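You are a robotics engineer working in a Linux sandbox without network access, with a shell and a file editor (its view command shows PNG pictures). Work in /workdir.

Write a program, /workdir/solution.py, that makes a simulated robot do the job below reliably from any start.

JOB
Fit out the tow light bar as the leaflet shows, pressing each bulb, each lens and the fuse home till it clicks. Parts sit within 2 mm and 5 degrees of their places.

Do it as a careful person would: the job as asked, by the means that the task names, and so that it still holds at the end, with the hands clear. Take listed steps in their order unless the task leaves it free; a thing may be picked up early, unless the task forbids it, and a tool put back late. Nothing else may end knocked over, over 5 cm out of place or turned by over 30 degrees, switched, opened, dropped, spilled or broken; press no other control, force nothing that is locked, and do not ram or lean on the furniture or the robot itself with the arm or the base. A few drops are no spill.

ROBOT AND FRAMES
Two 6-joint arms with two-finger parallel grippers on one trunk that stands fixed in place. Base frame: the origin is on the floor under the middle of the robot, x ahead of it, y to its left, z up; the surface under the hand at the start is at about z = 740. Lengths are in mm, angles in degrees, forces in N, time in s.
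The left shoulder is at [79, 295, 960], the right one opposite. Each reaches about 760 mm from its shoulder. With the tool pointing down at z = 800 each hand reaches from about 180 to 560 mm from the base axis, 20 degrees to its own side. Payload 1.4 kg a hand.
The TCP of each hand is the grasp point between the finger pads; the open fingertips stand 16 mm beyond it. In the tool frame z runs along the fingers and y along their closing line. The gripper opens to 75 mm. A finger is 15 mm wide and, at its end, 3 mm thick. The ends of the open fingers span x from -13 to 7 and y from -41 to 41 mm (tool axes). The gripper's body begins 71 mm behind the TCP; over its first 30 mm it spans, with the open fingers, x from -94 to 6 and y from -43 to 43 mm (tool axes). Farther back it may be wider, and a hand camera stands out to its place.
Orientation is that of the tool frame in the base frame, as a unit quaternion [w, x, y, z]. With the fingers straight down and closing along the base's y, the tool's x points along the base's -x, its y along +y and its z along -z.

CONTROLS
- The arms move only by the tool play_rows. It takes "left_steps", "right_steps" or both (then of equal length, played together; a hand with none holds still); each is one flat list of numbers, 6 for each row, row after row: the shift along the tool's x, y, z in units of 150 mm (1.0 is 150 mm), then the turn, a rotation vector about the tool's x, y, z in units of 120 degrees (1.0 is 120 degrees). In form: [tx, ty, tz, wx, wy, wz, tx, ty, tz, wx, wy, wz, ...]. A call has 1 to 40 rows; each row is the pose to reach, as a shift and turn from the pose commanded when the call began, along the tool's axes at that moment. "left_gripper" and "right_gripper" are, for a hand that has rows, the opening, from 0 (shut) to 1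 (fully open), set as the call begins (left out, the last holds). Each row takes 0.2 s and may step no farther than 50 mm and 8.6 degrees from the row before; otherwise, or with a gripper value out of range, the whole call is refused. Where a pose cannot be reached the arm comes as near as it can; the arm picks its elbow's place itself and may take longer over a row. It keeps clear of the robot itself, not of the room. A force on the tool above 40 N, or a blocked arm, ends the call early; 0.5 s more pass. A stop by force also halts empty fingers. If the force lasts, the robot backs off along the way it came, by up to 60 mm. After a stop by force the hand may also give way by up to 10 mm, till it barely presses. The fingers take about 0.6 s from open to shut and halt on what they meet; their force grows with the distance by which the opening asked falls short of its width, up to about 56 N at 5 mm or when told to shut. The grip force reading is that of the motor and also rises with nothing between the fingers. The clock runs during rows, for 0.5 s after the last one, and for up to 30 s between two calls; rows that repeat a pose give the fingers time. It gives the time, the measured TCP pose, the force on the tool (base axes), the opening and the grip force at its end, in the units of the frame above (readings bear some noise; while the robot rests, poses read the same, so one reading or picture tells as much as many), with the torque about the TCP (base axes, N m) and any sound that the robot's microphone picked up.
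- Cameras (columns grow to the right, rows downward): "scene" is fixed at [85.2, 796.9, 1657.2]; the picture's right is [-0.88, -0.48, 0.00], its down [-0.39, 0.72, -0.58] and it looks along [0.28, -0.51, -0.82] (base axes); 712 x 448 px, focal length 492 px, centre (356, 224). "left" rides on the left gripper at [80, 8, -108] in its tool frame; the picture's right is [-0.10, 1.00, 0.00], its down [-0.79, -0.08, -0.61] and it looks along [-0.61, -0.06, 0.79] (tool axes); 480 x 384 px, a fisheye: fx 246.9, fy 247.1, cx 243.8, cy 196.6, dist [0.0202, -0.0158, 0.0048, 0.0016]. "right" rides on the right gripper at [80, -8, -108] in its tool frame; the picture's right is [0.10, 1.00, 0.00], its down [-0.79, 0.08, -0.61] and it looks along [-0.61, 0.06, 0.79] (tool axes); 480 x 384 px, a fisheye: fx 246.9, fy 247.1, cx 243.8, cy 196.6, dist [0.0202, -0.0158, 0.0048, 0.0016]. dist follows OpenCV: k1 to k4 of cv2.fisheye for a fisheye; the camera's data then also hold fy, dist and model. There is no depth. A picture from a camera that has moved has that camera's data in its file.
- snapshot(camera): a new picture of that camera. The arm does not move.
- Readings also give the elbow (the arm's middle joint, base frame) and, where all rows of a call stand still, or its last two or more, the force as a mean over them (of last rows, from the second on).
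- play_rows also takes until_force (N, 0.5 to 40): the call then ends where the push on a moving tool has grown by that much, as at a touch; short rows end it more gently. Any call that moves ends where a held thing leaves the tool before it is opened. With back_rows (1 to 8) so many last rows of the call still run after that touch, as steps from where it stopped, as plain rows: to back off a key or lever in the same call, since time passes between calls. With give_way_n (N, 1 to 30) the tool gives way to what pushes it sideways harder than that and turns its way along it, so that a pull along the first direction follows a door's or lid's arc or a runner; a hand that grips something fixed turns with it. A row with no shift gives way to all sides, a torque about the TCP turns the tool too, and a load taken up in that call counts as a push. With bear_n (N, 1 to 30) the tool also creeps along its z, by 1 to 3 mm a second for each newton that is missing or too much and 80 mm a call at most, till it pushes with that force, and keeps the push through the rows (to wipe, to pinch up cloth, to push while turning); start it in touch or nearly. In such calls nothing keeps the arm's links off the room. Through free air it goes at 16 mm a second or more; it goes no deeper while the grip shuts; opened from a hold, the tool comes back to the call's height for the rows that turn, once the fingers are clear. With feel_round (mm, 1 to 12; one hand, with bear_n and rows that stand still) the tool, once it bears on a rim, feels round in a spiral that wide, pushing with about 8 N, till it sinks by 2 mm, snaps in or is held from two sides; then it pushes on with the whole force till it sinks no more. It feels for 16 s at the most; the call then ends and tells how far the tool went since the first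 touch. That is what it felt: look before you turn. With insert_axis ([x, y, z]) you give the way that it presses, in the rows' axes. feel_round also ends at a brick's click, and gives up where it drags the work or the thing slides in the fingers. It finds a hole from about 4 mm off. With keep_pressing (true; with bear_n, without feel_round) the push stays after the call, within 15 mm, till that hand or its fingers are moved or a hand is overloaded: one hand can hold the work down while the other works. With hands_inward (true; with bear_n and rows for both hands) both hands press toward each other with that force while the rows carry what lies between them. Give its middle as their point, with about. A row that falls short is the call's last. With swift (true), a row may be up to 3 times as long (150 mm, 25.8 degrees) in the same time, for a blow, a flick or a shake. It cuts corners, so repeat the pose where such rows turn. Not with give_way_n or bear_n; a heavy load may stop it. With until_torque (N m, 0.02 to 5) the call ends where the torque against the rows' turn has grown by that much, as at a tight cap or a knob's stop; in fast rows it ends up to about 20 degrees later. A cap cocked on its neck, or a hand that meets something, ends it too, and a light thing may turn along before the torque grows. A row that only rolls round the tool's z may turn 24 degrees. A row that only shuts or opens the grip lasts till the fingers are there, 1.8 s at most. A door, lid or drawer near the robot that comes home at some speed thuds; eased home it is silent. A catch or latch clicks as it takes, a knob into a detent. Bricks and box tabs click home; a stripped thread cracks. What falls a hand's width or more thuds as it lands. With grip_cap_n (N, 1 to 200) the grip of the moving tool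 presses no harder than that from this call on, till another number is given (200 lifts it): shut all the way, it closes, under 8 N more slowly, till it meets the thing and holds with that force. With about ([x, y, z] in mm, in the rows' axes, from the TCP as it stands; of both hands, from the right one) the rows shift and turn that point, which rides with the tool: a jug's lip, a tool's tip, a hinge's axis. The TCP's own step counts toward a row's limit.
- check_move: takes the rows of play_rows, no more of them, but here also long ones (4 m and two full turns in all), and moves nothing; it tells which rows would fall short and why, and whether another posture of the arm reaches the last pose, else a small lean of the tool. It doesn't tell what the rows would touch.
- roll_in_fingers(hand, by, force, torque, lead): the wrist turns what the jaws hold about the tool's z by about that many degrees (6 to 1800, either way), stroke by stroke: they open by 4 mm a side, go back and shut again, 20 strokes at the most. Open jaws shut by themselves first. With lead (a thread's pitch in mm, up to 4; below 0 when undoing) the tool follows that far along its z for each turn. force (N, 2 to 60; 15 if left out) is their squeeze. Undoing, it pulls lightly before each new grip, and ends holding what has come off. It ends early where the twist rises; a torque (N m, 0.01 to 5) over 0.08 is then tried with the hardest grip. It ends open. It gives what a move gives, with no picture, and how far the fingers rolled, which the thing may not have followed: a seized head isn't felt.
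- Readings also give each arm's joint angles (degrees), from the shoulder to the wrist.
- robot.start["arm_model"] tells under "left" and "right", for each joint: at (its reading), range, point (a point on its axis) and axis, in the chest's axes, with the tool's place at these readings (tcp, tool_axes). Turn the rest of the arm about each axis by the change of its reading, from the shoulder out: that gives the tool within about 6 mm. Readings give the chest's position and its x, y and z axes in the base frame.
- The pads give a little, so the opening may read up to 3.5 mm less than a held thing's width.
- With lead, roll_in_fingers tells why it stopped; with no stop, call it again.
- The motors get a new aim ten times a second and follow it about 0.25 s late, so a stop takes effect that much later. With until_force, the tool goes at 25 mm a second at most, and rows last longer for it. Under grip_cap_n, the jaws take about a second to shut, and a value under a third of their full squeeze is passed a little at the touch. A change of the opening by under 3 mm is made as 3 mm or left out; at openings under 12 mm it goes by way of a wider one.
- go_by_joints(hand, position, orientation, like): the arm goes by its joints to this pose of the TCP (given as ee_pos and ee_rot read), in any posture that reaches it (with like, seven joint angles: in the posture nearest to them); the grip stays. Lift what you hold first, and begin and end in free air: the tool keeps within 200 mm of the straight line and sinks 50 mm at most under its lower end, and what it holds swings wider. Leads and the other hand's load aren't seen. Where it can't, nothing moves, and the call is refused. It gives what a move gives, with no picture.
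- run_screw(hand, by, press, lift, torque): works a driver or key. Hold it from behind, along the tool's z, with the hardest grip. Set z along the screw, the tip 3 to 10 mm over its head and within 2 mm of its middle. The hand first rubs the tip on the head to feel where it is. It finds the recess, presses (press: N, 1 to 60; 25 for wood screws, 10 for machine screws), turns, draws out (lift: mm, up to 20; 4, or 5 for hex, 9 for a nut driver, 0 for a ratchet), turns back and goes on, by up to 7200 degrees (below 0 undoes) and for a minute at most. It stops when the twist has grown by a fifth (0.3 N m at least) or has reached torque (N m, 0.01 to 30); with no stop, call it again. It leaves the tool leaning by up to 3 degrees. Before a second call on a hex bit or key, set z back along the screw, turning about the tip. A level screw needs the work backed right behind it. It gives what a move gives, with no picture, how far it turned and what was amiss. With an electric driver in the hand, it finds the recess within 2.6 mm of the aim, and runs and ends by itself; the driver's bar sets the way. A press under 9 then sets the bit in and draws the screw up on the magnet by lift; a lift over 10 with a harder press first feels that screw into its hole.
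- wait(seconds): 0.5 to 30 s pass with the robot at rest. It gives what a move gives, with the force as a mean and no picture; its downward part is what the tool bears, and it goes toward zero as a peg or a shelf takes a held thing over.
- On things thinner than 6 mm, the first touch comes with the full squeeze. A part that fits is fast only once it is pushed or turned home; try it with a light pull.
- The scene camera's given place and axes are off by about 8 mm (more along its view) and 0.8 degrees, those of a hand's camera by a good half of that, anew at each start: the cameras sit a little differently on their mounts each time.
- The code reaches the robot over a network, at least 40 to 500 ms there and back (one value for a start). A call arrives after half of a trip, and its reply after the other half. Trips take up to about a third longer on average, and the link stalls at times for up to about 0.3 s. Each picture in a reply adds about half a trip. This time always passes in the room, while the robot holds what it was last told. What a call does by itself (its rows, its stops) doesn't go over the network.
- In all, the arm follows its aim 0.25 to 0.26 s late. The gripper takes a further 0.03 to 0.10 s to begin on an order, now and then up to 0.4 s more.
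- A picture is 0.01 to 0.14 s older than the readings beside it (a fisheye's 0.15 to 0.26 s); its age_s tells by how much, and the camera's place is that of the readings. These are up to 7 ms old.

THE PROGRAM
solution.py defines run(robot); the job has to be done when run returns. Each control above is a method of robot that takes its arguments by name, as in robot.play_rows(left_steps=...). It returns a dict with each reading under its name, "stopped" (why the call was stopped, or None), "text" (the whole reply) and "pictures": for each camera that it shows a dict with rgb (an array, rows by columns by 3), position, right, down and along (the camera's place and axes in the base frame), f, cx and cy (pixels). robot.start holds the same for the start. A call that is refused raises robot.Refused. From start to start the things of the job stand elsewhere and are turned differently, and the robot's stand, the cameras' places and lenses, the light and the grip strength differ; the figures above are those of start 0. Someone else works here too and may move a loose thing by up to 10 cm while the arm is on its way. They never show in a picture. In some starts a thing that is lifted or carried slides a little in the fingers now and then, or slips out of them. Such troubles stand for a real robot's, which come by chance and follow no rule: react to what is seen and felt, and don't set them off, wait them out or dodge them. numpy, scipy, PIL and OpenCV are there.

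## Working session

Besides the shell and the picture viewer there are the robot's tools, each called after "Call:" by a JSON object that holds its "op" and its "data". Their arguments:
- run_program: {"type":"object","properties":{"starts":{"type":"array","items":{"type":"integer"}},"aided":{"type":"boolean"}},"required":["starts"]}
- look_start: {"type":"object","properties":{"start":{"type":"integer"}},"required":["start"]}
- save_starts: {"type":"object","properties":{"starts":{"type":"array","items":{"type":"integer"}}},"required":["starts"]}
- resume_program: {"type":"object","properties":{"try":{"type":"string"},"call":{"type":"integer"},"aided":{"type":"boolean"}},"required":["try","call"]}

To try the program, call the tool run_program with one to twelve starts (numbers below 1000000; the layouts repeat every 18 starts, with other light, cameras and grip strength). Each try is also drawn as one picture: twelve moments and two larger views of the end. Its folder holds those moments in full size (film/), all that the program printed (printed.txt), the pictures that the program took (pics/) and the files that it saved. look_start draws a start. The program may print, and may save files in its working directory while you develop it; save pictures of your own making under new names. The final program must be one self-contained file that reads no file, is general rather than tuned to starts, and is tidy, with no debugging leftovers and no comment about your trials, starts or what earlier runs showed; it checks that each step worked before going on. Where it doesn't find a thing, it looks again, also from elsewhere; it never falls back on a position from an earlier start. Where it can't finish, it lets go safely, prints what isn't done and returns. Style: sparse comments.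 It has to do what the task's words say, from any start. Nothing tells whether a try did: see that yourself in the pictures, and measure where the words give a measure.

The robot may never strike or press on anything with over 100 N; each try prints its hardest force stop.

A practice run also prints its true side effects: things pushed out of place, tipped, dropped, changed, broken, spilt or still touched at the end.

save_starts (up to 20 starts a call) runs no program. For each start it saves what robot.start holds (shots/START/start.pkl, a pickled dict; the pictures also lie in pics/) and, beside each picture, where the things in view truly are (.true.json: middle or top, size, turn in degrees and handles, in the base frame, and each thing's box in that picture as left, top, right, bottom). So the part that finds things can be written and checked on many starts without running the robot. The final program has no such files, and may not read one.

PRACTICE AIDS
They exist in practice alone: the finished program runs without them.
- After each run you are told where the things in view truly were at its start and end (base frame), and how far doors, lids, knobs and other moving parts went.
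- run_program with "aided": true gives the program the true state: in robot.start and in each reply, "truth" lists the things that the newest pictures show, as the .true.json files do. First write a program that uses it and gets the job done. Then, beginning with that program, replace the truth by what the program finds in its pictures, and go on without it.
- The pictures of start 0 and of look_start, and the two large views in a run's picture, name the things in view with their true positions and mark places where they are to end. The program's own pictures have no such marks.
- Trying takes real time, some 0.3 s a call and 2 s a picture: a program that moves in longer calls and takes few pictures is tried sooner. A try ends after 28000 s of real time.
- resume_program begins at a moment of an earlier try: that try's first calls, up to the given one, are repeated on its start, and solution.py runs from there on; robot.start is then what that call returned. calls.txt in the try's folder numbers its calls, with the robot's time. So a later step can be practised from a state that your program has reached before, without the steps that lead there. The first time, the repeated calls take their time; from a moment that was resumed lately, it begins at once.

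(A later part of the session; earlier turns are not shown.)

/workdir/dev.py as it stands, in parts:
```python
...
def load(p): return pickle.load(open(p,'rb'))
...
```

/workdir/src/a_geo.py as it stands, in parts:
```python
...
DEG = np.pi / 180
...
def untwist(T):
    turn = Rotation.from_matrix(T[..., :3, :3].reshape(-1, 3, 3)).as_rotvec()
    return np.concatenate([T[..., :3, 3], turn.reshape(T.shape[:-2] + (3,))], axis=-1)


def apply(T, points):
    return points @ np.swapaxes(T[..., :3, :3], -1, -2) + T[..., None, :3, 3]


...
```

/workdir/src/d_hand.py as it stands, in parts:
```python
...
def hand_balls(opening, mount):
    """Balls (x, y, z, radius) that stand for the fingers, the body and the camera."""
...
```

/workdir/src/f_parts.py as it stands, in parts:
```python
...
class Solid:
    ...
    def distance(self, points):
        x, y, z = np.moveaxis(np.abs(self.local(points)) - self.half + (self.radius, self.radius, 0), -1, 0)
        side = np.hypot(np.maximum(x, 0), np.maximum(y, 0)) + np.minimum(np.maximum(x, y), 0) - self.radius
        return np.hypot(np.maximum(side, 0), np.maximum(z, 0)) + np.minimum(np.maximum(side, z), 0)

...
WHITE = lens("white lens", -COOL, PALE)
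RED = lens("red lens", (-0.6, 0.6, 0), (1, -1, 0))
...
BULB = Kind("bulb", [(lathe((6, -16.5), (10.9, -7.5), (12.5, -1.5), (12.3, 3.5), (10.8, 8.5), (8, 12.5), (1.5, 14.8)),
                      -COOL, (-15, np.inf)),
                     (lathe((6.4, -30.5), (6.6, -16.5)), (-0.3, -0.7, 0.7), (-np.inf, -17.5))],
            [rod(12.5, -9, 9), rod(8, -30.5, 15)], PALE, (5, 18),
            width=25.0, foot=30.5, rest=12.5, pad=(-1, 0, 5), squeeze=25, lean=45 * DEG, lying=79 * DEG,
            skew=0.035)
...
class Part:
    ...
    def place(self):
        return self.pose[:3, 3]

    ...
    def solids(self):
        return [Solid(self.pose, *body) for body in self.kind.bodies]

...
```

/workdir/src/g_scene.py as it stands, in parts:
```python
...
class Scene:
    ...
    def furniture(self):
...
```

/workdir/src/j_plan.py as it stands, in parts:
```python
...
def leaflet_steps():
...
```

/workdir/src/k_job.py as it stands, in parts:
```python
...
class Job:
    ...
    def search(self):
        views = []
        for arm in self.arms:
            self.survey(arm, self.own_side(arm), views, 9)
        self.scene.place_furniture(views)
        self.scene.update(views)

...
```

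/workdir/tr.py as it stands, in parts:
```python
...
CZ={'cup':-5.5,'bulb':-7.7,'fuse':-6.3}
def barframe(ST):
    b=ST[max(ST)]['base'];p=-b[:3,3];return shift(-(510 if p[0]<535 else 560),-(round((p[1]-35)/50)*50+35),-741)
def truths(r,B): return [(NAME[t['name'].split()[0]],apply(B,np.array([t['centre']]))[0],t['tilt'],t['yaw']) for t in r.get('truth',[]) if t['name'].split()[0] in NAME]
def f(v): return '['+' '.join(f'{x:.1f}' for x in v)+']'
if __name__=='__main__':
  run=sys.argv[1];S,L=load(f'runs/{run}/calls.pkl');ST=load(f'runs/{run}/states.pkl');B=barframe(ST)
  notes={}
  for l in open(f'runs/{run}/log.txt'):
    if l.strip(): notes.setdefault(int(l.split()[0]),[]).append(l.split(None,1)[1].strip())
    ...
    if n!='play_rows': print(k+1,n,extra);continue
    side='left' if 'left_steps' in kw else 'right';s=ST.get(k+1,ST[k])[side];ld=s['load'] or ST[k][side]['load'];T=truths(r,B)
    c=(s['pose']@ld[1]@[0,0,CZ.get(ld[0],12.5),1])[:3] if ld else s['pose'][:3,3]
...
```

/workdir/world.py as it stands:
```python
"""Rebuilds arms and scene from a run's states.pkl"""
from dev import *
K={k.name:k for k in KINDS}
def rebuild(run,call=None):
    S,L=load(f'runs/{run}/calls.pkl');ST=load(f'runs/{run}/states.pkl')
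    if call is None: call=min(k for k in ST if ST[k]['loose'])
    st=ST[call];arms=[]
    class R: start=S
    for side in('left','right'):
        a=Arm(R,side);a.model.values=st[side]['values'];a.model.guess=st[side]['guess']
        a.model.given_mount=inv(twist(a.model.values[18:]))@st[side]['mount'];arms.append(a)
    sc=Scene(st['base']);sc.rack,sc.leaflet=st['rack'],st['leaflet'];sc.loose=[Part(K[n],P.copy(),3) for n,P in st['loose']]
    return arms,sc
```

Call:
{"op": "run_program", "data": {"starts": [3,7,17], "aided": true}}

```text
start 3: the program ran to its end; ended at 1956 s after 1209 calls; force stops 0; side effects: none; picture: runs/019_start3/film.png
truly, at the start (base frame, mm): reflector cup middle [422.0, 424.0, 748.0], turned -14.0 degrees; reflector cup middle [583.0, 368.0, 748.0], turned -35.0 degrees; reflector cup middle [581.0, -160.0, 748.0], turned 175.0 degrees; reflector cup middle [589.0, 199.0, 748.0], turned -44.0 degrees; reflector cup middle [610.0, -367.0, 748.0], turned -135.0 degrees; push-in bulb middle [592.0, 315.0, 751.0], turned 85.0 degrees; amber beehive lens middle [416.0, -314.0, 768.0], turned 61.0 degrees; push-in bulb middle [359.0, 287.0, 751.0], turned 128.0 degrees; red beehive lens middle [200.0, 203.0, 768.0], turned 90.0 degrees; push-in bulb middle [284.0, -14.0, 751.0], turned -179.0 degrees; white beehive lens middle [590.0, -535.0, 768.0], turned 160.0 degrees; push-in bulb middle [346.0, -185.0, 751.0], turned -2.0 degrees; red beehive lens middle [574.0, 32.0, 768.0], turned 65.0 degrees; push-in bulb middle [288.0, -126.0, 751.0], turned -125.0 degrees; amber beehive lens middle [433.0, 246.0, 768.0], turned 137.0 degrees; green fuse middle [357.0, -234.0, 744.0], turned 11.0 degrees
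truly, at the end (base frame, mm): amber beehive lens middle [510.0, -185.0, 809.0], turned 75.0 degrees; red beehive lens middle [510.0, 70.0, 809.0], turned 29.0 degrees; white beehive lens middle [510.0, -15.0, 809.0], turned -140.0 degrees; red beehive lens middle [510.0, -100.0, 809.0], turned -11.0 degrees; amber beehive lens middle [510.0, 155.0, 809.0], turned 120.0 degrees; green fuse middle [509.0, -260.0, 797.0], turned 90.0 degrees

start 7: the program ran to its end; ended at 2770 s after 1274 calls; force stops 0; side effects: none; picture: runs/019_start7/film.png
truly, at the start (base frame, mm): reflector cup middle [588.0, 252.0, 748.0], turned -57.0 degrees; reflector cup middle [335.0, 139.0, 748.0], turned 87.0 degrees; reflector cup middle [273.0, -473.0, 748.0], turned -152.0 degrees; reflector cup middle [292.0, 320.0, 748.0], turned -57.0 degrees; reflector cup middle [444.0, -447.0, 748.0], turned 87.0 degrees; push-in bulb middle [354.0, -75.0, 751.0], turned 104.0 degrees; amber beehive lens middle [243.0, -346.0, 768.0], turned 68.0 degrees; push-in bulb middle [250.0, 26.0, 751.0], turned -59.0 degrees; red beehive lens middle [578.0, 40.0, 768.0], turned 125.0 degrees; push-in bulb middle [267.0, -129.0, 751.0], turned -148.0 degrees; white beehive lens middle [351.0, -407.0, 768.0], turned 96.0 degrees; push-in bulb middle [259.0, -69.0, 751.0], turned -52.0 degrees; red beehive lens middle [606.0, -413.0, 768.0], turned -37.0 degrees; push-in bulb middle [407.0, -249.0, 751.0], turned 120.0 degrees; amber beehive lens middle [415.0, 203.0, 768.0], turned 152.0 degrees; green fuse middle [314.0, 25.0, 744.0], turned -13.0 degrees
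truly, at the end (base frame, mm): reflector cup middle [510.0, 155.0, 788.0], turned -72.0 degrees; reflector cup middle [509.0, -185.0, 788.0], turned 40.0 degrees; reflector cup middle [510.0, -100.0, 788.0], turned -62.0 degrees; push-in bulb middle [510.0, -100.0, 806.0], turned 135.0 degrees; amber beehive lens middle [243.0, -346.0, 768.0], turned 68.0 degrees; red beehive lens middle [510.0, 70.0, 809.0], turned 94.0 degrees; push-in bulb middle [510.0, 155.0, 806.0], turned -135.0 degrees; white beehive lens middle [510.0, -15.0, 809.0], turned 93.0 degrees; red beehive lens middle [396.0, -365.0, 763.0], turned 118.0 degrees; push-in bulb middle [510.0, -185.0, 806.0], turned 169.0 degrees; amber beehive lens middle [415.0, 203.0, 768.0], turned 152.0 degrees; green fuse middle [314.0, 25.0, 744.0], turned -13.0 degrees
Stopped: no red lens could be fitted
Not fitted: red lens 2, amber lens 1, amber lens 5, fuse

start 17: the program ran to its end; ended at 1769 s after 918 calls; force stops 1, the hardest at 40 N; side effects: none; picture: runs/019_start17/film.png
truly, at the start (base frame, mm): reflector cup middle [554.0, 72.0, 748.0], turned 66.0 degrees; reflector cup middle [477.0, 162.0, 748.0], turned -169.0 degrees; reflector cup middle [505.0, -525.0, 748.0], turned 93.0 degrees; reflector cup middle [468.0, 98.0, 748.0], turned 98.0 degrees; reflector cup middle [424.0, -553.0, 748.0], turned 110.0 degrees; push-in bulb middle [292.0, -62.0, 751.0], turned 16.0 degrees; amber beehive lens middle [534.0, -636.0, 768.0], turned 4.0 degrees; push-in bulb middle [371.0, -49.0, 751.0], turned -177.0 degrees; red beehive lens middle [494.0, 267.0, 768.0], turned 2.0 degrees; push-in bulb middle [486.0, -261.0, 751.0], turned 179.0 degrees; white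 beehive lens middle [324.0, -230.0, 768.0], turned -48.0 degrees; push-in bulb middle [622.0, -355.0, 751.0], turned 102.0 degrees; red beehive lens middle [283.0, -447.0, 768.0], turned -16.0 degrees; push-in bulb middle [493.0, -109.0, 751.0], turned 91.0 degrees; amber beehive lens middle [352.0, -117.0, 768.0], turned 88.0 degrees; green fuse middle [623.0, -288.0, 744.0], turned -180.0 degrees
truly, at the end (base frame, mm): reflector cup middle [560.0, -45.0, 788.0], turned 70.0 degrees; reflector cup middle [560.0, -385.0, 788.0], turned 154.0 degrees; reflector cup middle [560.0, -130.0, 788.0], turned 67.0 degrees; push-in bulb middle [560.0, -130.0, 806.0], turned 115.0 degrees; amber beehive lens middle [560.0, -45.0, 809.0], turned 63.0 degrees; red beehive lens middle [560.0, -130.0, 809.0], turned -42.0 degrees; push-in bulb middle [560.0, -385.0, 806.0], turned -171.0 degrees; white beehive lens middle [560.0, -215.0, 809.0], turned -49.0 degrees; push-in bulb middle [560.0, -45.0, 806.0], turned -161.0 degrees; red beehive lens middle [560.0, -300.0, 809.0], turned 44.0 degrees; amber beehive lens middle [560.0, -385.0, 809.0], turned 35.0 degrees; green fuse middle [560.0, -460.0, 797.0], turned 90.0 degrees; scrap tray middle [472.0, 815.0, 755.0], turned -90.0 degrees
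```

```bash
cd /workdir; cat > sm.py <<'E'
"""summary of a batch: presses, touches, troubles"""
import sys,glob,re
for r in sorted(glob.glob(f'runs/{sys.argv[1]}_*'),key=lambda r:int(r.split('start')[1])):
    out=[];tr=[];cur=None
    for l in open(r+'/log.txt'):
        w=l.split()
        if len(w)<2: continue
        if w[1]=='MOVE':
            m=re.search(r'\] (left|right) \S+ (.*) (\S+)$',l)
            cur=[w[2][0]+('>' if '[' in m.group(2) else ''),0,''];out.append(cur)
        if w[1]=='touch': cur[1]+=1
        if w[1]=='press':
            v=re.findall(r'-?\d+\.?\d*',l);cur[2]=f':{float(v[7]):.0f}'+('' if 'True' in l else '!')
        if w[1]=='TROUBLE': tr.append(w[0]+' '+re.sub(r'stopped in row \d+ \(\w+ hand\): |(left|right) arm: ','',' '.join(w[2:]))[:48]);cur and out.append(['T',0,''])
    print(r[9:],' '.join(a+'.'*b+c for a,b,c in out))
    if tr: print('     ','; '.join(tr[:int(sys.argv[2]) if sys.argv[2:] else 8]))
E
python sm.py 019 14; grep -h "contact\| end " runs/019_start3/log.txt | cut -c1-90 | tail -24
```

```text
start3 r> c c c c c b..:18 b.:20 b:19 b> b............ T b:15 b T b> b:24 T w.:14 r:19 r............ T r:16 a:20 a..:19 f.:27 T
      577 bulb 1 does not go in; 640 no room to take the bulb this way; 708 held back; 980 red lens 4 does not go in; 1205 held back
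start7 r> c c c c c b.:21 b> b:20 b> b..:17 b> b..:17 b> b:20 w:36! T w..:15 r.:20 r T T T T T T T T T T T T T
      643 white lens 3 is not home True; 780 the held thing left the tool; the commanded pose; 782 in recovery: lost the red lens; 789 none to be had red lens; 834 none to be had red lens; 878 none to be had red lens; 919 none to be had red lens; 962 none to be had red lens; 1006 none to be had red lens; 1051 none to be had red lens; 1096 none to be had red lens; 1138 none to be had red lens; 1179 none to be had red lens; 1225 none to be had red lens
start17 c.. c. c. c c b:16! T b...:30 b> b:14 b> T b> b..:19 b> T b:14 T w:16 r:14 r:18 a..:14 a:22 f> f:18
      303 the force on the tool passed its limit at 40 N (; 461 the bulb is not between the fingers as it should; 562 held back; 617 held back
201 end 45.90 [0.2 0.2 47.2] -0.20
229 end 46.23 [0.2 0.5 45.7] -1.00
276 end 45.30 [-1.3 -0.0 46.8] 0.80
285 contact right 20.00 [1.7 1.7 2.1] 5.50
327 end 45.30 [-0.5 -0.8 45.3] 0.10
338 contact left 12.00 [1.2 -0.0 2.2] 4.60
368 end 45.30 [0.8 -0.6 46.1] 1.30
377 contact left 16.00 [3.1 -1.0 2.5] 6.20
621 end 45.30 [-0.4 0.6 44.1] 0.30
630 contact right 12.00 [1.6 -0.2 1.1] 6.90
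705 end 45.30 [0.6 -1.3 46.1] 0.10
722 contact right 12.00 [1.5 1.1 2.1] 5.50
773 end 43.00 [-0.3 -0.1 42.3] 0.30
782 contact right 20.00 [4.1 2.5 1.4] 6.40
815 end 43.00 [0.3 -0.1 42.3] -0.30
823 contact right 12.00 [1.5 0.3 0.9] 8.10
1028 end 43.00 [-0.3 -0.5 42.3] -0.50
1037 contact left 16.00 [2.3 0.2 0.7] 7.70
1065 end 43.00 [0.6 -0.1 42.9] -0.40
1073 contact right 12.00 [0.6 0.6 0.7] 6.70
1133 end 43.00 [-0.1 1.5 43.3] -0.30
1142 contact left 12.00 [2.2 -0.6 1.3] 4.70
1188 end 44.00 [-0.2 -0.3 44.6] 0.20
1196 contact right 12.00 [6.8 0.2 4.1] 6.90
```

View /workdir/runs/019_start7/film.png

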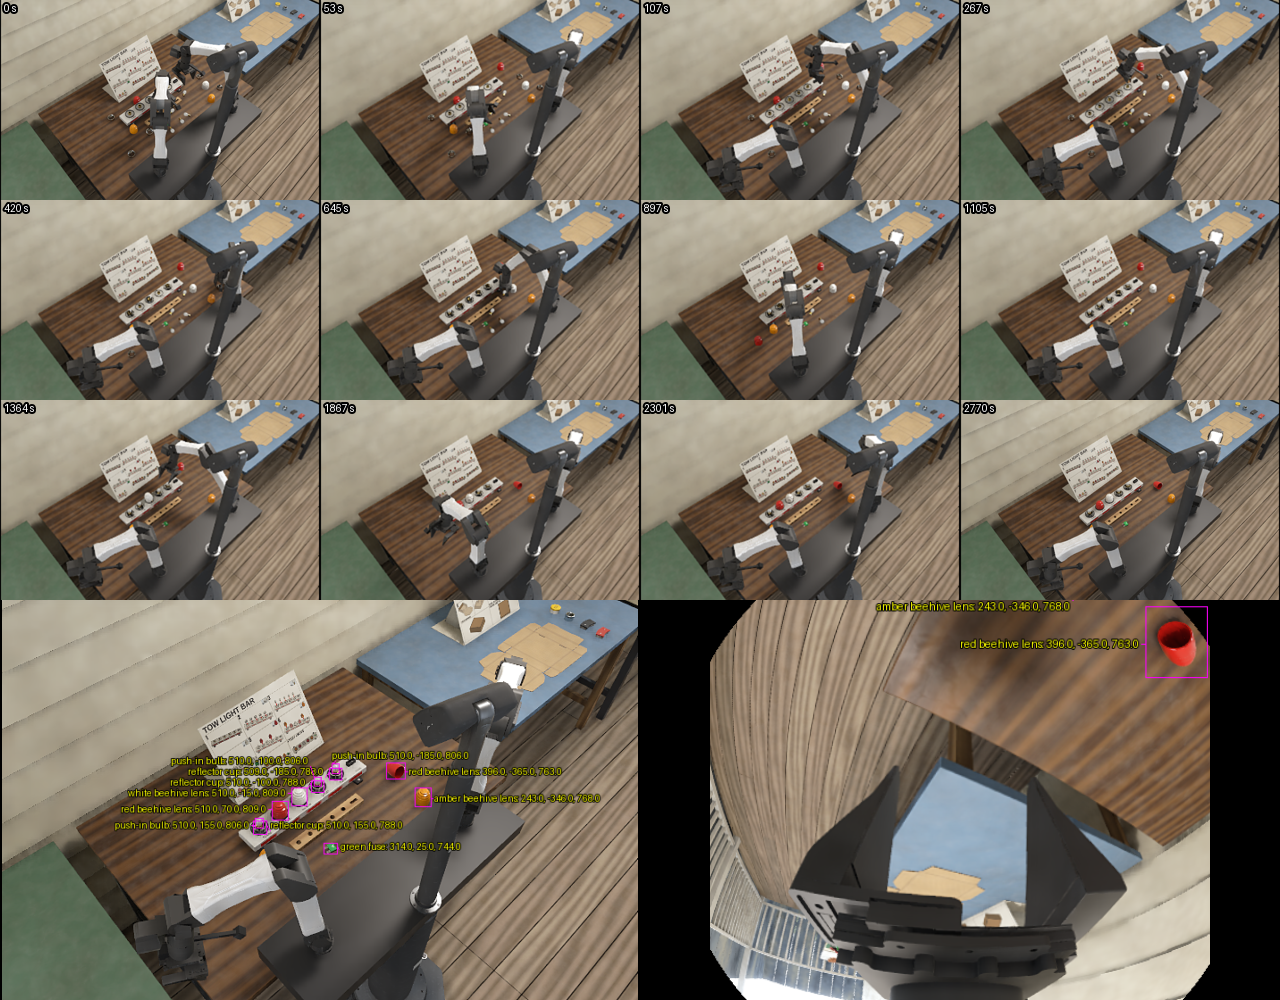

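```bash
cd /workdir; python tr.py 019_start17 292 322 | cut -c1-150; awk '$1>=292 && $1<=330' runs/019_start17/log.txt | grep -v "bar" | cut -c1-110
```

```text
292 r [-0.1 1.0 68.6] [0.1 0.2] true  [0 0 66] 0 F [0.0 -0.4 0.3] w 36.0   
293 r [-9.1 0.3 87.6]  true bul [0 0 66] 0 F [-0.1 0.5 -1.3] w 36.0   
294 r [-4.5 -0.6 141.3]  true bul [0 0 66] 0 F [1.6 0.8 -0.7] w 36.0   
295 r [-0.2 1.4 142.2]  true bul [0 0 66] 0 F [0.2 -0.2 -1.0] w 5.5   
296 snapshot bar 268 0.67 [0.2 -1.2 -0.1]
297 r [-1.4 1.2 117.9]  true bul [0 0 66] 0 F [0.1 0.6 -0.3] w 5.5   
298 r [-0.4 -0.3 113.9]  true bul [0 0 66] 0 F [-0.1 0.8 0.7] w 5.5   
299 r [1.7 -0.4 102.1]  true bul [1 0 66] 1 F [-0.3 0.6 7.5] w 5.2   contact right 16.00 [2.5 -0.4 1.5] 7.50
300 r [-0.4 0.5 101.1]  true bul [0 0 66] 0 F [0.1 0.8 7.0] w 5.5   
301 r [-0.8 0.5 100.0]  true bul [0 0 66] 0 F [-2.1 0.3 10.8] w 5.5   
302 r [-1.9 0.2 99.0]  true bul [-1 0 66] 2 F [-0.3 0.5 15.5] w 5.5   
303 r [1.1 0.4 102.4]  true bul [0 0 65] 0 F [2.0 0.5 1.7] w 5.5 SNAP 3 (right hand): the force on the to TROUBLE right arm: stopped in row 3 (rig
304 l [-370.4 796.4 232.5]  true red [-66 482 27] 0 F [0.1 -0.7 -0.2] w 75.1   
305 r [1.2 1.4 102.0]  true bul [0 0 65] 0 F [-0.3 -0.8 0.6] w 5.5   
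306 r [-2.0 0.2 128.6]  true bul [0 0 65] 0 F [-0.3 -0.1 -0.7] w 5.5   MOVE bulb [-270.7 145.3 12.1] left 2.57 
307 r [-372.2 -352.3 227.5]  true red [-277 -232 27] 0 F [0.1 -0.2 0.2] w 5.5   
308 l [-144.9 299.0 134.5]  true cup [-1 170 47] 0 F [2.0 -1.9 0.7] w 75.1   
309 l [-271.6 147.8 89.4]  true bul [-268 153 10] 79 F [0.4 0.2 0.8] w 75.1   
310 snapshot bar 90 0.61 [-0.2 0.5 -1.0] | hover 2.38 42.11 | take [0.4 -0.3 -0.2] 2.38 42.11
311 l [-269.6 145.7 77.9]  true bul [-268 153 10] 79 F [-0.4 -0.7 1.0] w 35.1   
312 l [-270.2 144.7 47.5]  true bul [-268 153 10] 79 F [-0.3 -0.5 0.6] w 35.1   
313 l [-270.5 145.6 16.4]  true bul [-268 153 10] 79 F [-1.2 0.8 0.6] w 35.1   at [-0.3 0.2 -0.6]
314 l [-268.5 152.4 10.4]  true  [-267 153 10] 79 F [0.0 -1.3 1.2] w 24.1   width 24.10
315 l [-269.5 155.3 23.0]  true  [-269 156 23] 80 F [-0.2 0.2 0.2] w 24.1   
316 l [-267.7 151.5 41.7]  true  [-267 153 41] 79 F [0.2 -0.4 -0.5] w 24.1   
317 snapshot held 0.59 [-0.9 -0.2 -0.6] [0.3 2.6 -1.3]
318 l [-270.3 152.0 80.0]  true  [-269 154 79] 79 F [1.2 -1.7 0.1] w 24.1   
319 l [-3.1 2.5 139.1] [-0.1 0.3] true  [-3 1 138] 2 F [-0.1 1.0 -0.3] w 24.1   
320 l [0.4 0.2 92.5] [0.0 0.2] true  [0 -1 92] 2 F [-0.2 1.1 -0.2] w 24.1   
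321 snapshot bar 93 0.34 [0.4 1.8 -0.8] | held 0.64 [0.1 0.1 -0.0] [-0.5 1.1 3.0]
322 l [1.1 -0.9 86.2] [-0.1 -1.1] true  [1 -3 86] 4 F [0.9 0.5 1.2] w 24.1   

299 contact right 16.00 [2.5 -0.4 1.5] 7.50
300  press 8.00 [0.1 0.5 0.5] [0.1 0.8 7.0] False
301  press 12.00 [-0.3 0.6 -0.6] [-2.1 0.3 10.8] False
302  press 16.00 [-1.4 0.2 -1.7] [-0.3 0.5 15.5] False
303 TROUBLE right arm: stopped in row 3 (right hand): the force on the tool passed its limit at 40 N (the read
306 MOVE bulb [-270.7 145.3 12.1] left 2.57 bulb 4 72.00
310 hover 2.38 42.11
310 take [0.4 -0.3 -0.2] 2.38 42.11
313 at [-0.3 0.2 -0.6]
314 width 24.10
317 held 0.59 [-0.9 -0.2 -0.6] [0.3 2.6 -1.3]
321 held 0.64 [0.1 0.1 -0.0] [-0.5 1.1 3.0]
325  step [0.0 0.0] [0.2 -1.1 2.0] [1.2 -0.6 -0.2]
326  step [0.0 0.0] [1.5 -1.0 1.8] [0.9 -1.4 0.4]
327  step [0.0 0.0] [1.5 -0.9 1.3] [-0.9 0.5 1.4]
328  step [0.0 0.0] [0.8 -1.5 0.8] [0.6 -0.3 0.9]
329  step [0.0 0.0] [1.3 -0.9 0.7] [0.0 0.0 2.1]
330  step [0.0 0.0] [0.9 -1.9 0.6] [-0.1 0.5 2.8]
```

```bash
cd /workdir; python tr.py 019_start7 612 645 772 783| cut -c1-150; awk '$1>=612 && $1<=690' runs/019_start7/log.txt | grep -v "bar" | cut -c1-110
```

```text
612 snapshot bar 201 0.67 [1.8 -0.5 0.5]
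613 r [-2.7 1.8 127.9]  true whi [7 5 76] 19 F [2.8 1.7 0.1] w 4.5   
614 r [-2.9 0.3 123.5]  true whi [7 5 76] 19 F [0.1 0.0 -0.4] w 4.5   
615 r [-1.1 1.5 115.1]  true whi [7 5 76] 19 F [-2.8 -1.5 6.5] w 4.5   contact right 24.00 [1.5 1.6 5.5] 6.50
616 r [-1.7 1.0 114.7]  true whi [7 5 76] 19 F [1.0 0.4 6.6] w 4.5   
617 r [-2.8 1.5 113.7]  true whi [7 5 76] 19 F [0.4 0.1 12.7] w 4.5   
618 r [-3.7 1.1 112.6]  true whi [7 5 76] 19 F [0.6 -0.3 14.8] w 4.5   
619 r [-4.7 0.7 111.7]  true whi [7 5 76] 19 F [-0.6 -0.7 21.0] w 4.5   
620 r [-6.7 0.1 109.3]  true whi [7 5 76] 19 F [-0.6 0.6 24.0] w 4.5   
621 r [-8.2 -0.2 103.4]  true whi [8 5 76] 19 F [0.0 -0.1 27.0] w 4.5   
622 r [-8.7 -0.4 102.4]  true whi [8 5 76] 19 F [-1.9 -2.0 32.1] w 4.5   
623 r [-9.7 0.1 101.4]  true whi [8 5 76] 19 F [-1.4 -1.3 36.4] w 4.5   
624 r [-2.5 2.4 115.3]  true whi [7 5 76] 19 F [-0.5 -1.1 2.0] w 4.5   
625 r [-7.1 0.2 126.0]  true whi [7 5 76] 19 F [-1.0 -0.6 -0.5] w 4.5   
626 r [-1.5 1.3 161.1]  true whi [7 5 76] 19 F [-3.1 -1.7 -0.6] w 4.5   
627 r [-2.4 -0.7 146.9]  true whi [7 5 76] 19 F [1.4 0.8 -0.5] w 4.5   
628 snapshot bar 119 0.65 [0.3 -0.8 0.3]
629 r [-1.0 -1.7 129.2]  true whi [7 5 76] 19 F [0.7 1.4 0.7] w 4.5   
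630 r [-0.3 -0.9 125.8]  true whi [7 5 76] 19 F [-0.1 0.1 0.2] w 4.5   
631 r [-1.9 -2.6 119.9]  true whi [7 5 76] 19 F [1.4 0.7 -0.4] w 4.5   
632 r [-2.3 -1.1 113.3]  true whi [7 5 76] 19 F [-1.0 -2.7 6.6] w 4.5   contact right 24.00 [-0.4 0.4 3.7] 6.60
633 r [-2.4 -2.8 112.6]  true whi [7 5 76] 19 F [-0.9 -1.2 7.5] w 4.5   
634 r [-2.9 -2.6 111.6]  true whi [7 5 76] 19 F [-0.9 0.0 11.8] w 4.5   
635 r [-3.8 -2.4 110.8]  true whi [7 5 76] 19 F [-0.7 -0.5 16.3] w 4.5   
636 r [-5.3 -3.0 109.7]  true whi [7 5 76] 19 F [-0.7 0.2 19.6] w 4.5   
637 r [-7.3 -3.7 107.4]  true whi [7 5 76] 19 F [0.4 -0.2 24.8] w 4.5   
638 r [-8.5 -5.3 101.6]  true whi [7 5 76] 19 F [-1.4 0.2 26.8] w 4.5   
639 r [-9.1 -5.4 100.6]  true whi [8 5 76] 19 F [-2.2 -1.2 32.2] w 4.5   
640 r [-9.4 -5.6 99.4]  true whi [8 5 76] 19 F [-1.8 -0.7 36.2] w 4.5   
641 r [-5.7 -4.1 111.9]  true whi [7 5 76] 19 F [-1.0 -0.4 1.8] w 4.5   
642 r [-8.2 -5.8 122.0]  true whi [7 5 76] 19 F [-0.2 -0.5 0.0] w 4.5   
643 r [-5.7 -3.6 160.9]  true whi [7 5 76] 19 F [1.1 1.2 -0.1] w 4.5   TROUBLE white lens 3 is not home True
644 r [-10.1 42.4 160.2]  true bul [0 0 65] 0 F [0.9 -0.5 0.0] w 74.9   
645 snapshot bar 79 0.51 [0.3 -0.8 0.2]
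772 r [92.1 -396.1 51.1]  true red [96 -398 27] 0 F [0.6 -0.9 0.3] w 60.9   
773 r [94.1 -395.6 25.0]  true red [96 -398 27] 0 F [0.0 -0.6 1.0] w 60.9   
774 r [92.3 -395.7 22.6]  true red [96 -398 27] 0 F [1.0 -0.3 0.2] w 60.9   at [-0.4 0.1 -1.5]
775 r [96.4 -397.0 27.9] [-0.1 0.0] true  [96 -397 28] 0 F [0.6 0.7 0.2] w 50.4   width 50.40
776 r [95.0 -397.5 43.4] [-0.0 0.5] true  [95 -397 43] 0 F [0.1 -0.2 0.1] w 50.4   
777 r [96.0 -396.8 56.6] [-0.0 0.2] true  [96 -397 56] 0 F [-0.7 0.0 -0.1] w 50.4   
778 snapshot held 0.64 [-0.0 -0.0 0.6] [-0.3 0.3 0.2]
779 r [97.2 -397.6 101.2] [0.4 -0.2] true  [97 -397 101] 0 F [1.3 -0.9 0.1] w 50.4   
780 r [51.9 -293.1 149.3] [0.8 2.6] true  [-114 -350 22] 105 F [0.2 -0.2 -1.5] w 6.3 SNAP 5 (right hand): the held thing left TROUBLE right arm: stopp
781 l [-328.5 591.5 220.2]  true amb [-95 218 27] 0 F [0.2 0.1 0.0] w 5.2   
782 r [51.8 -292.0 148.4] [0.9 2.6] true  [-114 -350 22] 105 F [0.8 0.0 0.3] w 0.0   TROUBLE in recovery: lost the red lens
783 r [46.4 -291.0 141.6]  true bul [0 -170 65] 0 F [0.2 0.4 -1.1] w 0.0   

615 contact right 24.00 [1.5 1.6 5.5] 6.50
616  press 8.00 [0.7 1.1 5.0] [1.0 0.4 6.6] False
617  press 12.00 [-0.5 1.6 4.1] [0.4 0.1 12.7] False
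618  press 16.00 [-1.4 1.2 3.0] [0.6 -0.3 14.8] False
619  press 20.00 [-2.4 0.7 2.1] [-0.6 -0.7 21.0] False
620  press 24.00 [-4.5 -0.0 -0.4] [-0.6 0.6 24.0] False
621  press 28.00 [-6.2 -0.3 -6.3] [0.0 -0.1 27.0] False
622  press 32.00 [-6.6 -0.5 -7.3] [-1.9 -2.0 32.1] False
623  press 36.00 [-7.6 0.1 -8.2] [-1.4 -1.3 36.4] False
632 contact right 24.00 [-0.4 0.4 3.7] 6.60
633  press 8.00 [-0.7 -1.4 3.0] [-0.9 -1.2 7.5] False
634  press 12.00 [-1.2 -1.2 2.0] [-0.9 0.0 11.8] False
635  press 16.00 [-2.1 -1.0 1.2] [-0.7 -0.5 16.3] False
636  press 20.00 [-3.7 -1.6 0.1] [-0.7 0.2 19.6] False
637  press 24.00 [-5.8 -2.3 -2.3] [0.4 -0.2 24.8] False
638  press 28.00 [-7.0 -4.1 -8.2] [-1.4 0.2 26.8] False
639  press 32.00 [-7.6 -4.1 -9.1] [-2.2 -1.2 32.2] False
640  press 36.00 [-7.9 -4.3 -10.3] [-1.8 -0.7 36.2] False
643 TROUBLE white lens 3 is not home True
650 MOVE white lens [0.0 0.0 56.0] right 13.85 white lens 3 28.00
652 hover 1.50 0.00
652 take [0.0 0.0 0.0] 1.50 0.00
655 at [0.5 -0.3 1.0]
656 width 50.80
659 held 0.68 [-8.8 -0.1 -4.1] [-1.2 17.2 1.1]
662 held 0.69 [0.4 -0.5 -0.2] [-0.5 -0.2 0.3]
667  step [0.0 0.0] [0.1 -0.6 0.5] [-0.5 -0.8 1.8]
668  step [0.0 0.0] [1.8 0.9 -0.1] [-0.2 0.3 0.7]
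669  step [0.0 0.0] [4.1 1.5 0.2] [-0.2 0.3 1.4]
670  step [0.0 0.0] [4.1 1.6 0.1] [-0.3 0.7 2.1]
671  step [0.0 0.0] [3.8 2.0 0.0] [-1.4 -0.1 3.1]
672  step [0.0 0.0] [3.2 1.7 -0.2] [1.1 -0.1 3.9]
673  step [0.0 0.0] [2.2 1.9 -0.4] [0.1 -0.1 4.0]
674  step [0.0 0.0] [1.8 1.8 -0.6] [0.1 1.2 4.3]
674 touch [0.0 0.0] [1.8 1.8 -0.6] 4.30
677 held 0.71 [0.1 0.3 0.2] [0.0 0.4 0.2]
681  step [-0.5 0.0] [-1.0 -0.4 0.7] [-1.0 -0.1 0.1]
682  step [-0.5 0.0] [1.6 0.9 0.1] [0.0 -0.9 0.2]
683  step [-0.5 0.0] [2.4 1.3 -0.3] [-1.2 -0.6 1.0]
684  step [-0.5 0.0] [2.9 1.2 -0.2] [-0.1 0.0 2.1]
685  step [-0.5 0.0] [2.9 1.9 -0.3] [-0.1 0.4 2.1]
686  step [-0.5 0.0] [3.0 1.7 -0.1] [0.5 0.4 4.4]
686 touch [-0.5 0.0] [3.0 1.7 -0.1] 4.40
689 held 0.71 [-0.0 0.1 0.1] [-0.0 0.2 0.1]
```

```bash
cd /workdir; python tr.py 019_start7 596 611 | cut -c1-130; cat > an32.py <<'E'
"""touches: est vs truth"""
from tr import *
run=sys.argv[1];S,L=load(f'runs/{run}/calls.pkl');ST=load(f'runs/{run}/states.pkl');B=barframe(ST);first=None
for l in open(f'runs/{run}/log.txt'):
    w=l.split()
    if len(w)<2 or not int(sys.argv[2])<=int(w[0])<=int(sys.argv[3]): continue
    k=int(w[0])
    def row(k):
        n,kw,r=L[k-1];side='left' if 'left_steps' in kw else 'right';s=ST[k][side];ld=s['load'];P=s['pose']@ld[1]
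        c=(P@[0,0,CZ.get(ld[0],12.5),1])[:3];t=min([t for t in truths(r,B) if t[0]==ld[0]],key=lambda t:norm(t[1]-c));o=np.array([0,round(c[1]/85)*85,0])
        return f"{k} est {f(c-o)} {f(untwist(P)[3:5]/DEG) if abs(np.arctan2(P[1,0],P[0,0]))<9 else ''} true {f(t[1]-o).replace('.0','')} {t[2]} F {f(r[side+'_ft_force'])}"
    if w[1]=='step' and first is None: first=row(k)
    if w[1]=='touch': print(w[2],w[3],first,'->',row(k));first=None
    if w[1] in('held','MOVE','bar'): print('     ',l.strip()[:80]) if len(sys.argv)>4 else 0
E
python an32.py 019_start3 440 580; python an32.py 019_start3 830 980; awk '($1>=440 && $1<=480) || ($1>=825 && $1<=860)' runs/019_start3/log.txt | grep -v step | cut -c1-100
```

```text
596 r [-1.2 -0.7 84.4] [0.0 0.5] true  [-1 -1 84] 0 F [0.5 0.8 -0.6] w 50.4   
597 r [-0.1 -0.8 86.0] [0.1 -0.1] true  [0 -1 85] 0 F [-0.1 -0.3 -0.3] w 50.4   
598 r [0.9 0.3 91.8] [0.2 -0.2] true  [2 0 91] 0 F [-1.3 -1.4 -0.2] w 50.4   
599 r [0.6 0.2 89.8] [0.2 -0.2] true  [1 0 89] 0 F [-0.8 0.0 -0.7] w 50.4   
600 r [-0.8 0.2 86.5] [-0.1 0.2] true  [0 -1 86] 0 F [-0.5 -0.2 0.0] w 50.4   
601 r [0.2 -0.0 85.4] [0.0 0.2] true  [1 0 84] 0 F [1.0 -0.9 1.2] w 50.4   
602 r [0.9 0.8 83.4] [0.1 -0.4] true  [2 1 83] 4 F [-0.4 0.1 1.8] w 50.4   
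603 r [1.2 1.3 82.6] [0.2 -0.7] true  [3 1 82] 6 F [-0.1 -0.3 2.5] w 50.4   
604 r [2.2 0.2 82.1] [0.3 -0.8] true  [4 1 82] 7 F [1.9 1.6 2.7] w 50.4   
605 r [1.8 1.5 81.0] [0.0 -0.4] true  [4 2 81] 9 F [-0.3 0.0 2.9] w 50.4   
606 r [3.4 2.4 76.3] [0.3 -1.1] true  [8 4 76] 19 F [1.5 0.1 3.6] w 50.4   
607 r [3.7 2.9 76.8] [0.3 -1.1] true  [8 4 76] 19 F [0.5 0.6 1.7] w 50.4   end 43.00 [4.2 3.1 48.3] 1.70
608 r [3.6 2.7 76.7] [0.3 -1.1] true  [7 5 76] 19 F [-0.3 1.5 0.6] w 62.3   
609 r [-2.2 0.0 86.8]  true whi [7 5 76] 19 F [-2.6 -1.3 -0.2] w 62.3   
610 r [1.7 2.0 142.0]  true whi [7 5 76] 19 F [-2.3 -1.9 -0.9] w 62.3   
611 r [-1.4 -1.9 147.1]  true whi [7 5 76] 19 F [2.9 2.5 0.2] w 17.5   

[0.0 0.0] 445 est [1.4 0.4 78.1] [0.2 -0.2] true [2 2 78] 8 F [-0.4 0.0 0.4] -> 450 est [2.8 0.8 76.8] [0.1 -0.8] true [4 3 78] 8 F [-1.0 -0.5 4.1]
[-1.0 0.0] 457 est [-0.0 0.2 77.9] [-0.1 -0.4] true [1 2 78] 8 F [0.3 0.1 1.0] -> 463 est [2.1 1.0 76.5] [0.2 -1.2] true [4 2 78] 8 F [-2.5 -1.1 6.5]
[-1.0 -0.5] 470 est [0.7 -0.8 77.9] [0.0 -0.3] true [1 2 78] 8 F [-0.9 -0.5 0.7] -> 474 est [1.9 0.3 77.5] [0.2 -0.7] true [3 2 78] 8 F [-1.8 -1.1 4.5]
[-2.0 -0.5] 480 est [-2.1 -0.3 77.3] [-0.2 0.1] true [-2 1 77] 7 F [0.0 0.0 0.0] -> 483 est [1.2 0.2 76.8] [0.1 -0.8] true [2 1 78] 8 F [-2.0 -0.9 4.1]
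[-0.5 1.5] 491 est [0.5 1.9 77.7] [-0.3 -0.2] true [2 3 78] 7 F [-0.3 -0.2 0.8] -> 496 est [2.0 2.2 77.0] [0.2 -0.8] true [4 3 78] 8 F [-1.0 0.0 4.2]
[-1.0 -2.0] 502 est [-1.3 -1.7 77.9] [0.1 0.1] true [0 0 78] 7 F [0.5 -0.1 -0.4] -> 509 est [1.5 -2.2 76.2] [0.1 -0.9] true [3 1 78] 7 F [-1.5 0.4 4.2]
[-2.0 1.5] 515 est [-1.6 2.2 77.9] [0.0 -0.3] true [0 4 78] 7 F [-0.1 -0.5 1.3] -> 522 est [1.2 1.5 76.2] [0.2 -0.8] true [3 5 78] 8 F [-0.9 -0.3 4.3]
[-3.0 -2.0] 531 est [-2.1 -1.3 77.8] [0.0 -0.1] true [0 1 78] 7 F [0.0 0.4 -0.4] -> 536 est [-0.2 -0.8 76.4] [-0.0 -0.9] true [2 1 78] 7 F [-2.0 -0.2 4.7]
[-4.0 0.0] 543 est [-3.7 0.2 78.2] [0.0 -0.1] true [-2 3 79] 7 F [0.1 -0.7 0.5] -> 550 est [-1.2 0.3 76.1] [0.1 -0.9] true [2 3 78] 8 F [-0.9 0.1 4.4]
[-4.0 -1.5] 558 est [-4.0 -2.1 77.4] [0.1 -0.0] true [-1 1 77] 7 F [-0.1 0.2 1.9] -> 560 est [-2.1 -1.1 77.2] [-0.0 -0.9] true [1 1 77] 6 F [-3.2 -1.0 4.5]
[-3.5 1.5] 569 est [-2.2 2.0 78.6] [0.2 -0.5] true [1 4 78] 6 F [-0.8 0.3 0.9] -> 574 est [-0.8 2.3 77.2] [0.0 -1.0] true [3 4 78] 6 F [-1.3 -0.6 4.6]
[0.0 0.0] 854 est [0.5 0.4 87.1] [-0.1 -0.0] true [0 0 88] 1 F [-3.0 0.1 0.3] -> 857 est [0.1 -0.4 86.7] [0.0 -0.1] true [0 0 88] 1 F [0.8 0.4 5.0]
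[-0.5 1.0] 863 est [1.3 0.5 89.2] [-0.3 -0.3] true [1 -1 89] 1 F [2.5 -0.8 -1.1] -> 868 est [-1.5 0.4 83.4] [-0.0 0.6] true [-3 0 85] 1 F [-0.9 1.3 4.3]
[-0.5 -2.0] 874 est [0.3 -1.4 87.3] [0.3 -0.1] true [0 -2 88] 0 F [-0.5 0.0 1.1] -> 876 est [-0.3 -2.0 87.5] [-0.3 -0.1] true [0 -2 89] 1 F [0.4 1.6 4.1]
[1.0 2.0] 884 est [1.2 2.2 87.3] [0.2 0.1] true [0 1 88] 1 F [0.5 -0.6 2.8] -> 886 est [1.5 2.5 87.1] [-0.5 -0.1] true [1 1 89] 1 F [-1.5 1.0 4.8]
[-2.0 -1.5] 892 est [-1.8 -1.8 88.6] [0.0 -0.1] true [-2 -2 89] 0 F [-0.7 0.8 0.1] -> 897 est [-2.3 -2.1 83.6] [0.1 0.4] true [-3 -2 85] 0 F [-1.4 1.0 4.2]
[2.0 -1.0] 906 est [2.5 -1.3 88.6] [-0.4 -0.2] true [2 -2 89] 1 F [0.5 -0.4 2.2] -> 908 est [2.6 -1.4 88.4] [-0.7 -0.1] true [2 -2 90] 1 F [0.1 0.2 4.2]
[-0.5 3.0] 917 est [2.2 2.2 90.7] [-0.3 -0.2] true [2 2 91] 1 F [0.1 -0.1 -0.6] -> 922 est [-1.3 2.8 83.4] [0.1 0.8] true [-2 2 85] 1 F [-2.7 0.6 4.7]
[-0.5 -4.0] 931 est [-1.0 -3.6 88.2] [-0.0 0.1] true [-1 -4 89] 0 F [-0.6 0.8 1.4] -> 934 est [-0.5 -4.3 87.7] [0.1 0.3] true [-1 -4 89] 0 F [-1.3 0.1 6.4]
[1.0 4.0] 941 est [0.7 4.4 86.4] [0.1 -0.2] true [0 3 88] 1 F [-0.7 0.3 0.8] -> 946 est [-0.5 3.4 82.9] [0.1 0.8] true [-1 3 85] 1 F [-3.3 1.6 6.3]
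[3.0 1.5] 955 est [3.3 1.3 88.3] [0.2 0.2] true [3 2 89] 0 F [-1.3 0.8 2.4] -> 957 est [3.8 1.5 88.3] [-0.6 -0.4] true [4 2 89] 1 F [-0.7 1.1 4.2]
[-0.5 0.5] 963 est [-0.4 0.6 88.4] [-0.4 -0.1] true [0 1 89] 1 F [0.1 -0.8 0.3] -> 966 est [-0.2 -0.4 87.6] [0.0 0.2] true [0 0 89] 1 F [0.3 0.3 4.9]
[1.5 -3.0] 975 est [2.0 -2.8 89.2] [-0.1 0.2] true [2 -2 90] 1 F [-0.5 0.8 3.3] -> 977 est [2.4 -2.8 88.9] [-0.2 -0.0] true [3 -2 90] 1 F [0.5 1.3 6.1]
450 touch [0.0 0.0] [3.1 0.9 0.2] 4.10
453 held 0.58 [-0.1 0.0 0.0] [0.5 0.6 -0.4]
463 touch [-1.0 0.0] [2.6 1.1 -0.1] 6.50
466 held 0.61 [-0.2 -0.0 0.1] [-0.4 0.7 0.7]
474 touch [-1.0 -0.5] [2.1 0.4 0.9] 4.50
477 held 0.59 [0.1 0.0 0.1] [-0.4 0.5 0.6]
825  press 12.00 [0.1 -0.1 -1.3] [0.8 0.7 12.6] False
826  press 16.00 [-0.5 0.2 -2.3] [-0.7 -0.1 15.1] False
827  press 20.00 [-0.6 1.0 -4.3] [-0.8 -0.5 19.0] True
830 MOVE red lens [-311.1 218.4 17.1] left 8.99 red lens 4 32.00
834 bar 0 0.00 [0.0 0.0 0.0]
834 hover 3.24 53.58
834 take [0.5 -1.7 -2.4] 3.24 53.58
840 at [0.4 -0.3 0.2]
841 width 49.80
844 held 0.67 [-0.5 -0.0 -0.8] [-0.1 0.0 -0.0]
847 bar 53 0.54 [0.5 1.3 0.5]
847 held 0.81 [-0.0 -0.2 0.1] [-0.1 -0.3 0.0]
857 touch [0.0 0.0] [0.1 -0.4 2.2] 5.00
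860 held 0.82 [-0.1 -0.0 0.0] [-0.1 -0.1 0.1]
```

```bash
cd /workdir; cat an10.py | head -30; python - <<'E'
from world import *
from tr import *
run='019_start3';S,L=load(f'runs/{run}/calls.pkl');ST=load(f'runs/{run}/states.pkl')
arms,sc=rebuild(run,857);s=ST[857]['left'];T=s['pose'];print(T[:3],s['q']/DEG)
b=hand_balls(50,s['mount']);P=apply(T,b[:,:3])
fit=[Part(BULB,sl.pose) for sl in leaflet_steps()[1]]+[Part(WHITE,leaflet_steps()[2][0].pose),Part(RED,leaflet_steps()[3][0].pose)]
for name,sol in [(f'furn{i}',x) for i,x in enumerate(sc.furniture())]+[(p.kind.name+str(p.place[:2].round()),x) for p in fit+sc.loose for x in p.solids()]:
    d=sol.distance(P)-b[:,3]
    if d.min()<12: print(name,d.min().round(1),b[d.argmin()],P[d.argmin()])
for l in open(f'runs/{run}/log.txt'):
    if 'MOVE' in l and 780<int(l.split()[0])<1040: print(l.strip())
print([(t[0],t[1],t[2]) for t in truths(L[858][2],barframe(ST)) if t[1][2]>40])
E
python an10.py 019_start3 453 466 860 871
```

```text
from dev import *
run=sys.argv[1];S,L=load(f'runs/{run}/calls.pkl');ST=load(f'runs/{run}/states.pkl');K={k.name:k for k in KINDS}
ims=[]
for k in map(int,sys.argv[2:]):
    n,kw,r=L[k-1];side=kw['camera'];a=ST[k][side];kind,P=a['load']
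    v=View(r['pictures'][side],a['mount']);im=canvas(v,4)
    u=v.pixels(K[kind].outline(v,P)[:,:3],P);dots(im,u[::2],(0,255,0),4,1.2)
    c=(v.pixels(P[None,:3,3])[0]*4).astype(int);im=im[c[1]-200:c[1]+200,c[0]-200:c[0]+200].copy();cv2.putText(im,str(k),(4,16),0,.6,(0,255,255));ims.append(im)
montage(ims,4,'v/a.png')
[[-0.2 -1.  -0.1  1.1]
 [-0.8  0.3 -0.5 89. ]
 [ 0.5  0.  -0.8 82.1]] [-10.6  26.9 -41.3 -78.4 -36.2 -84.7]
bulb[  0. 170.] 9.0 [-48.   27.6 -31.5   0. ] [-10.8 151.6  83.4]
788 MOVE red lens [-193.5 203.5 15.2] right 0.04 red lens 2 20.00
830 MOVE red lens [-311.1 218.4 17.1] left 8.99 red lens 4 32.00
1001 MOVE red lens [-234.0 120.8 15.6] left 0.07 red lens 4 20.00
[('cup', array([ -1., -85.,  47.]), 0), ('cup', array([ 0., 86., 47.]), 0), ('cup', array([   0., -170.,   47.]), 0), ('cup', array([  0., 170.,  47.]), 0), ('cup', array([ 0.,  0., 47.]), 0), ('bulb', array([   0., -170.,   65.]), 0), ('bulb', array([ 0., 85., 65.]), 0), ('red lens', array([-1., 85., 93.]), 1), ('bulb', array([  0., 170.,  65.]), 0), ('white lens', array([ 0.,  0., 68.]), 0), ('bulb', array([  0., -85.,  65.]), 0), ('red lens', array([  0., -85.,  68.]), 0), ('bulb', array([ 0.,  0., 65.]), 0)]
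```

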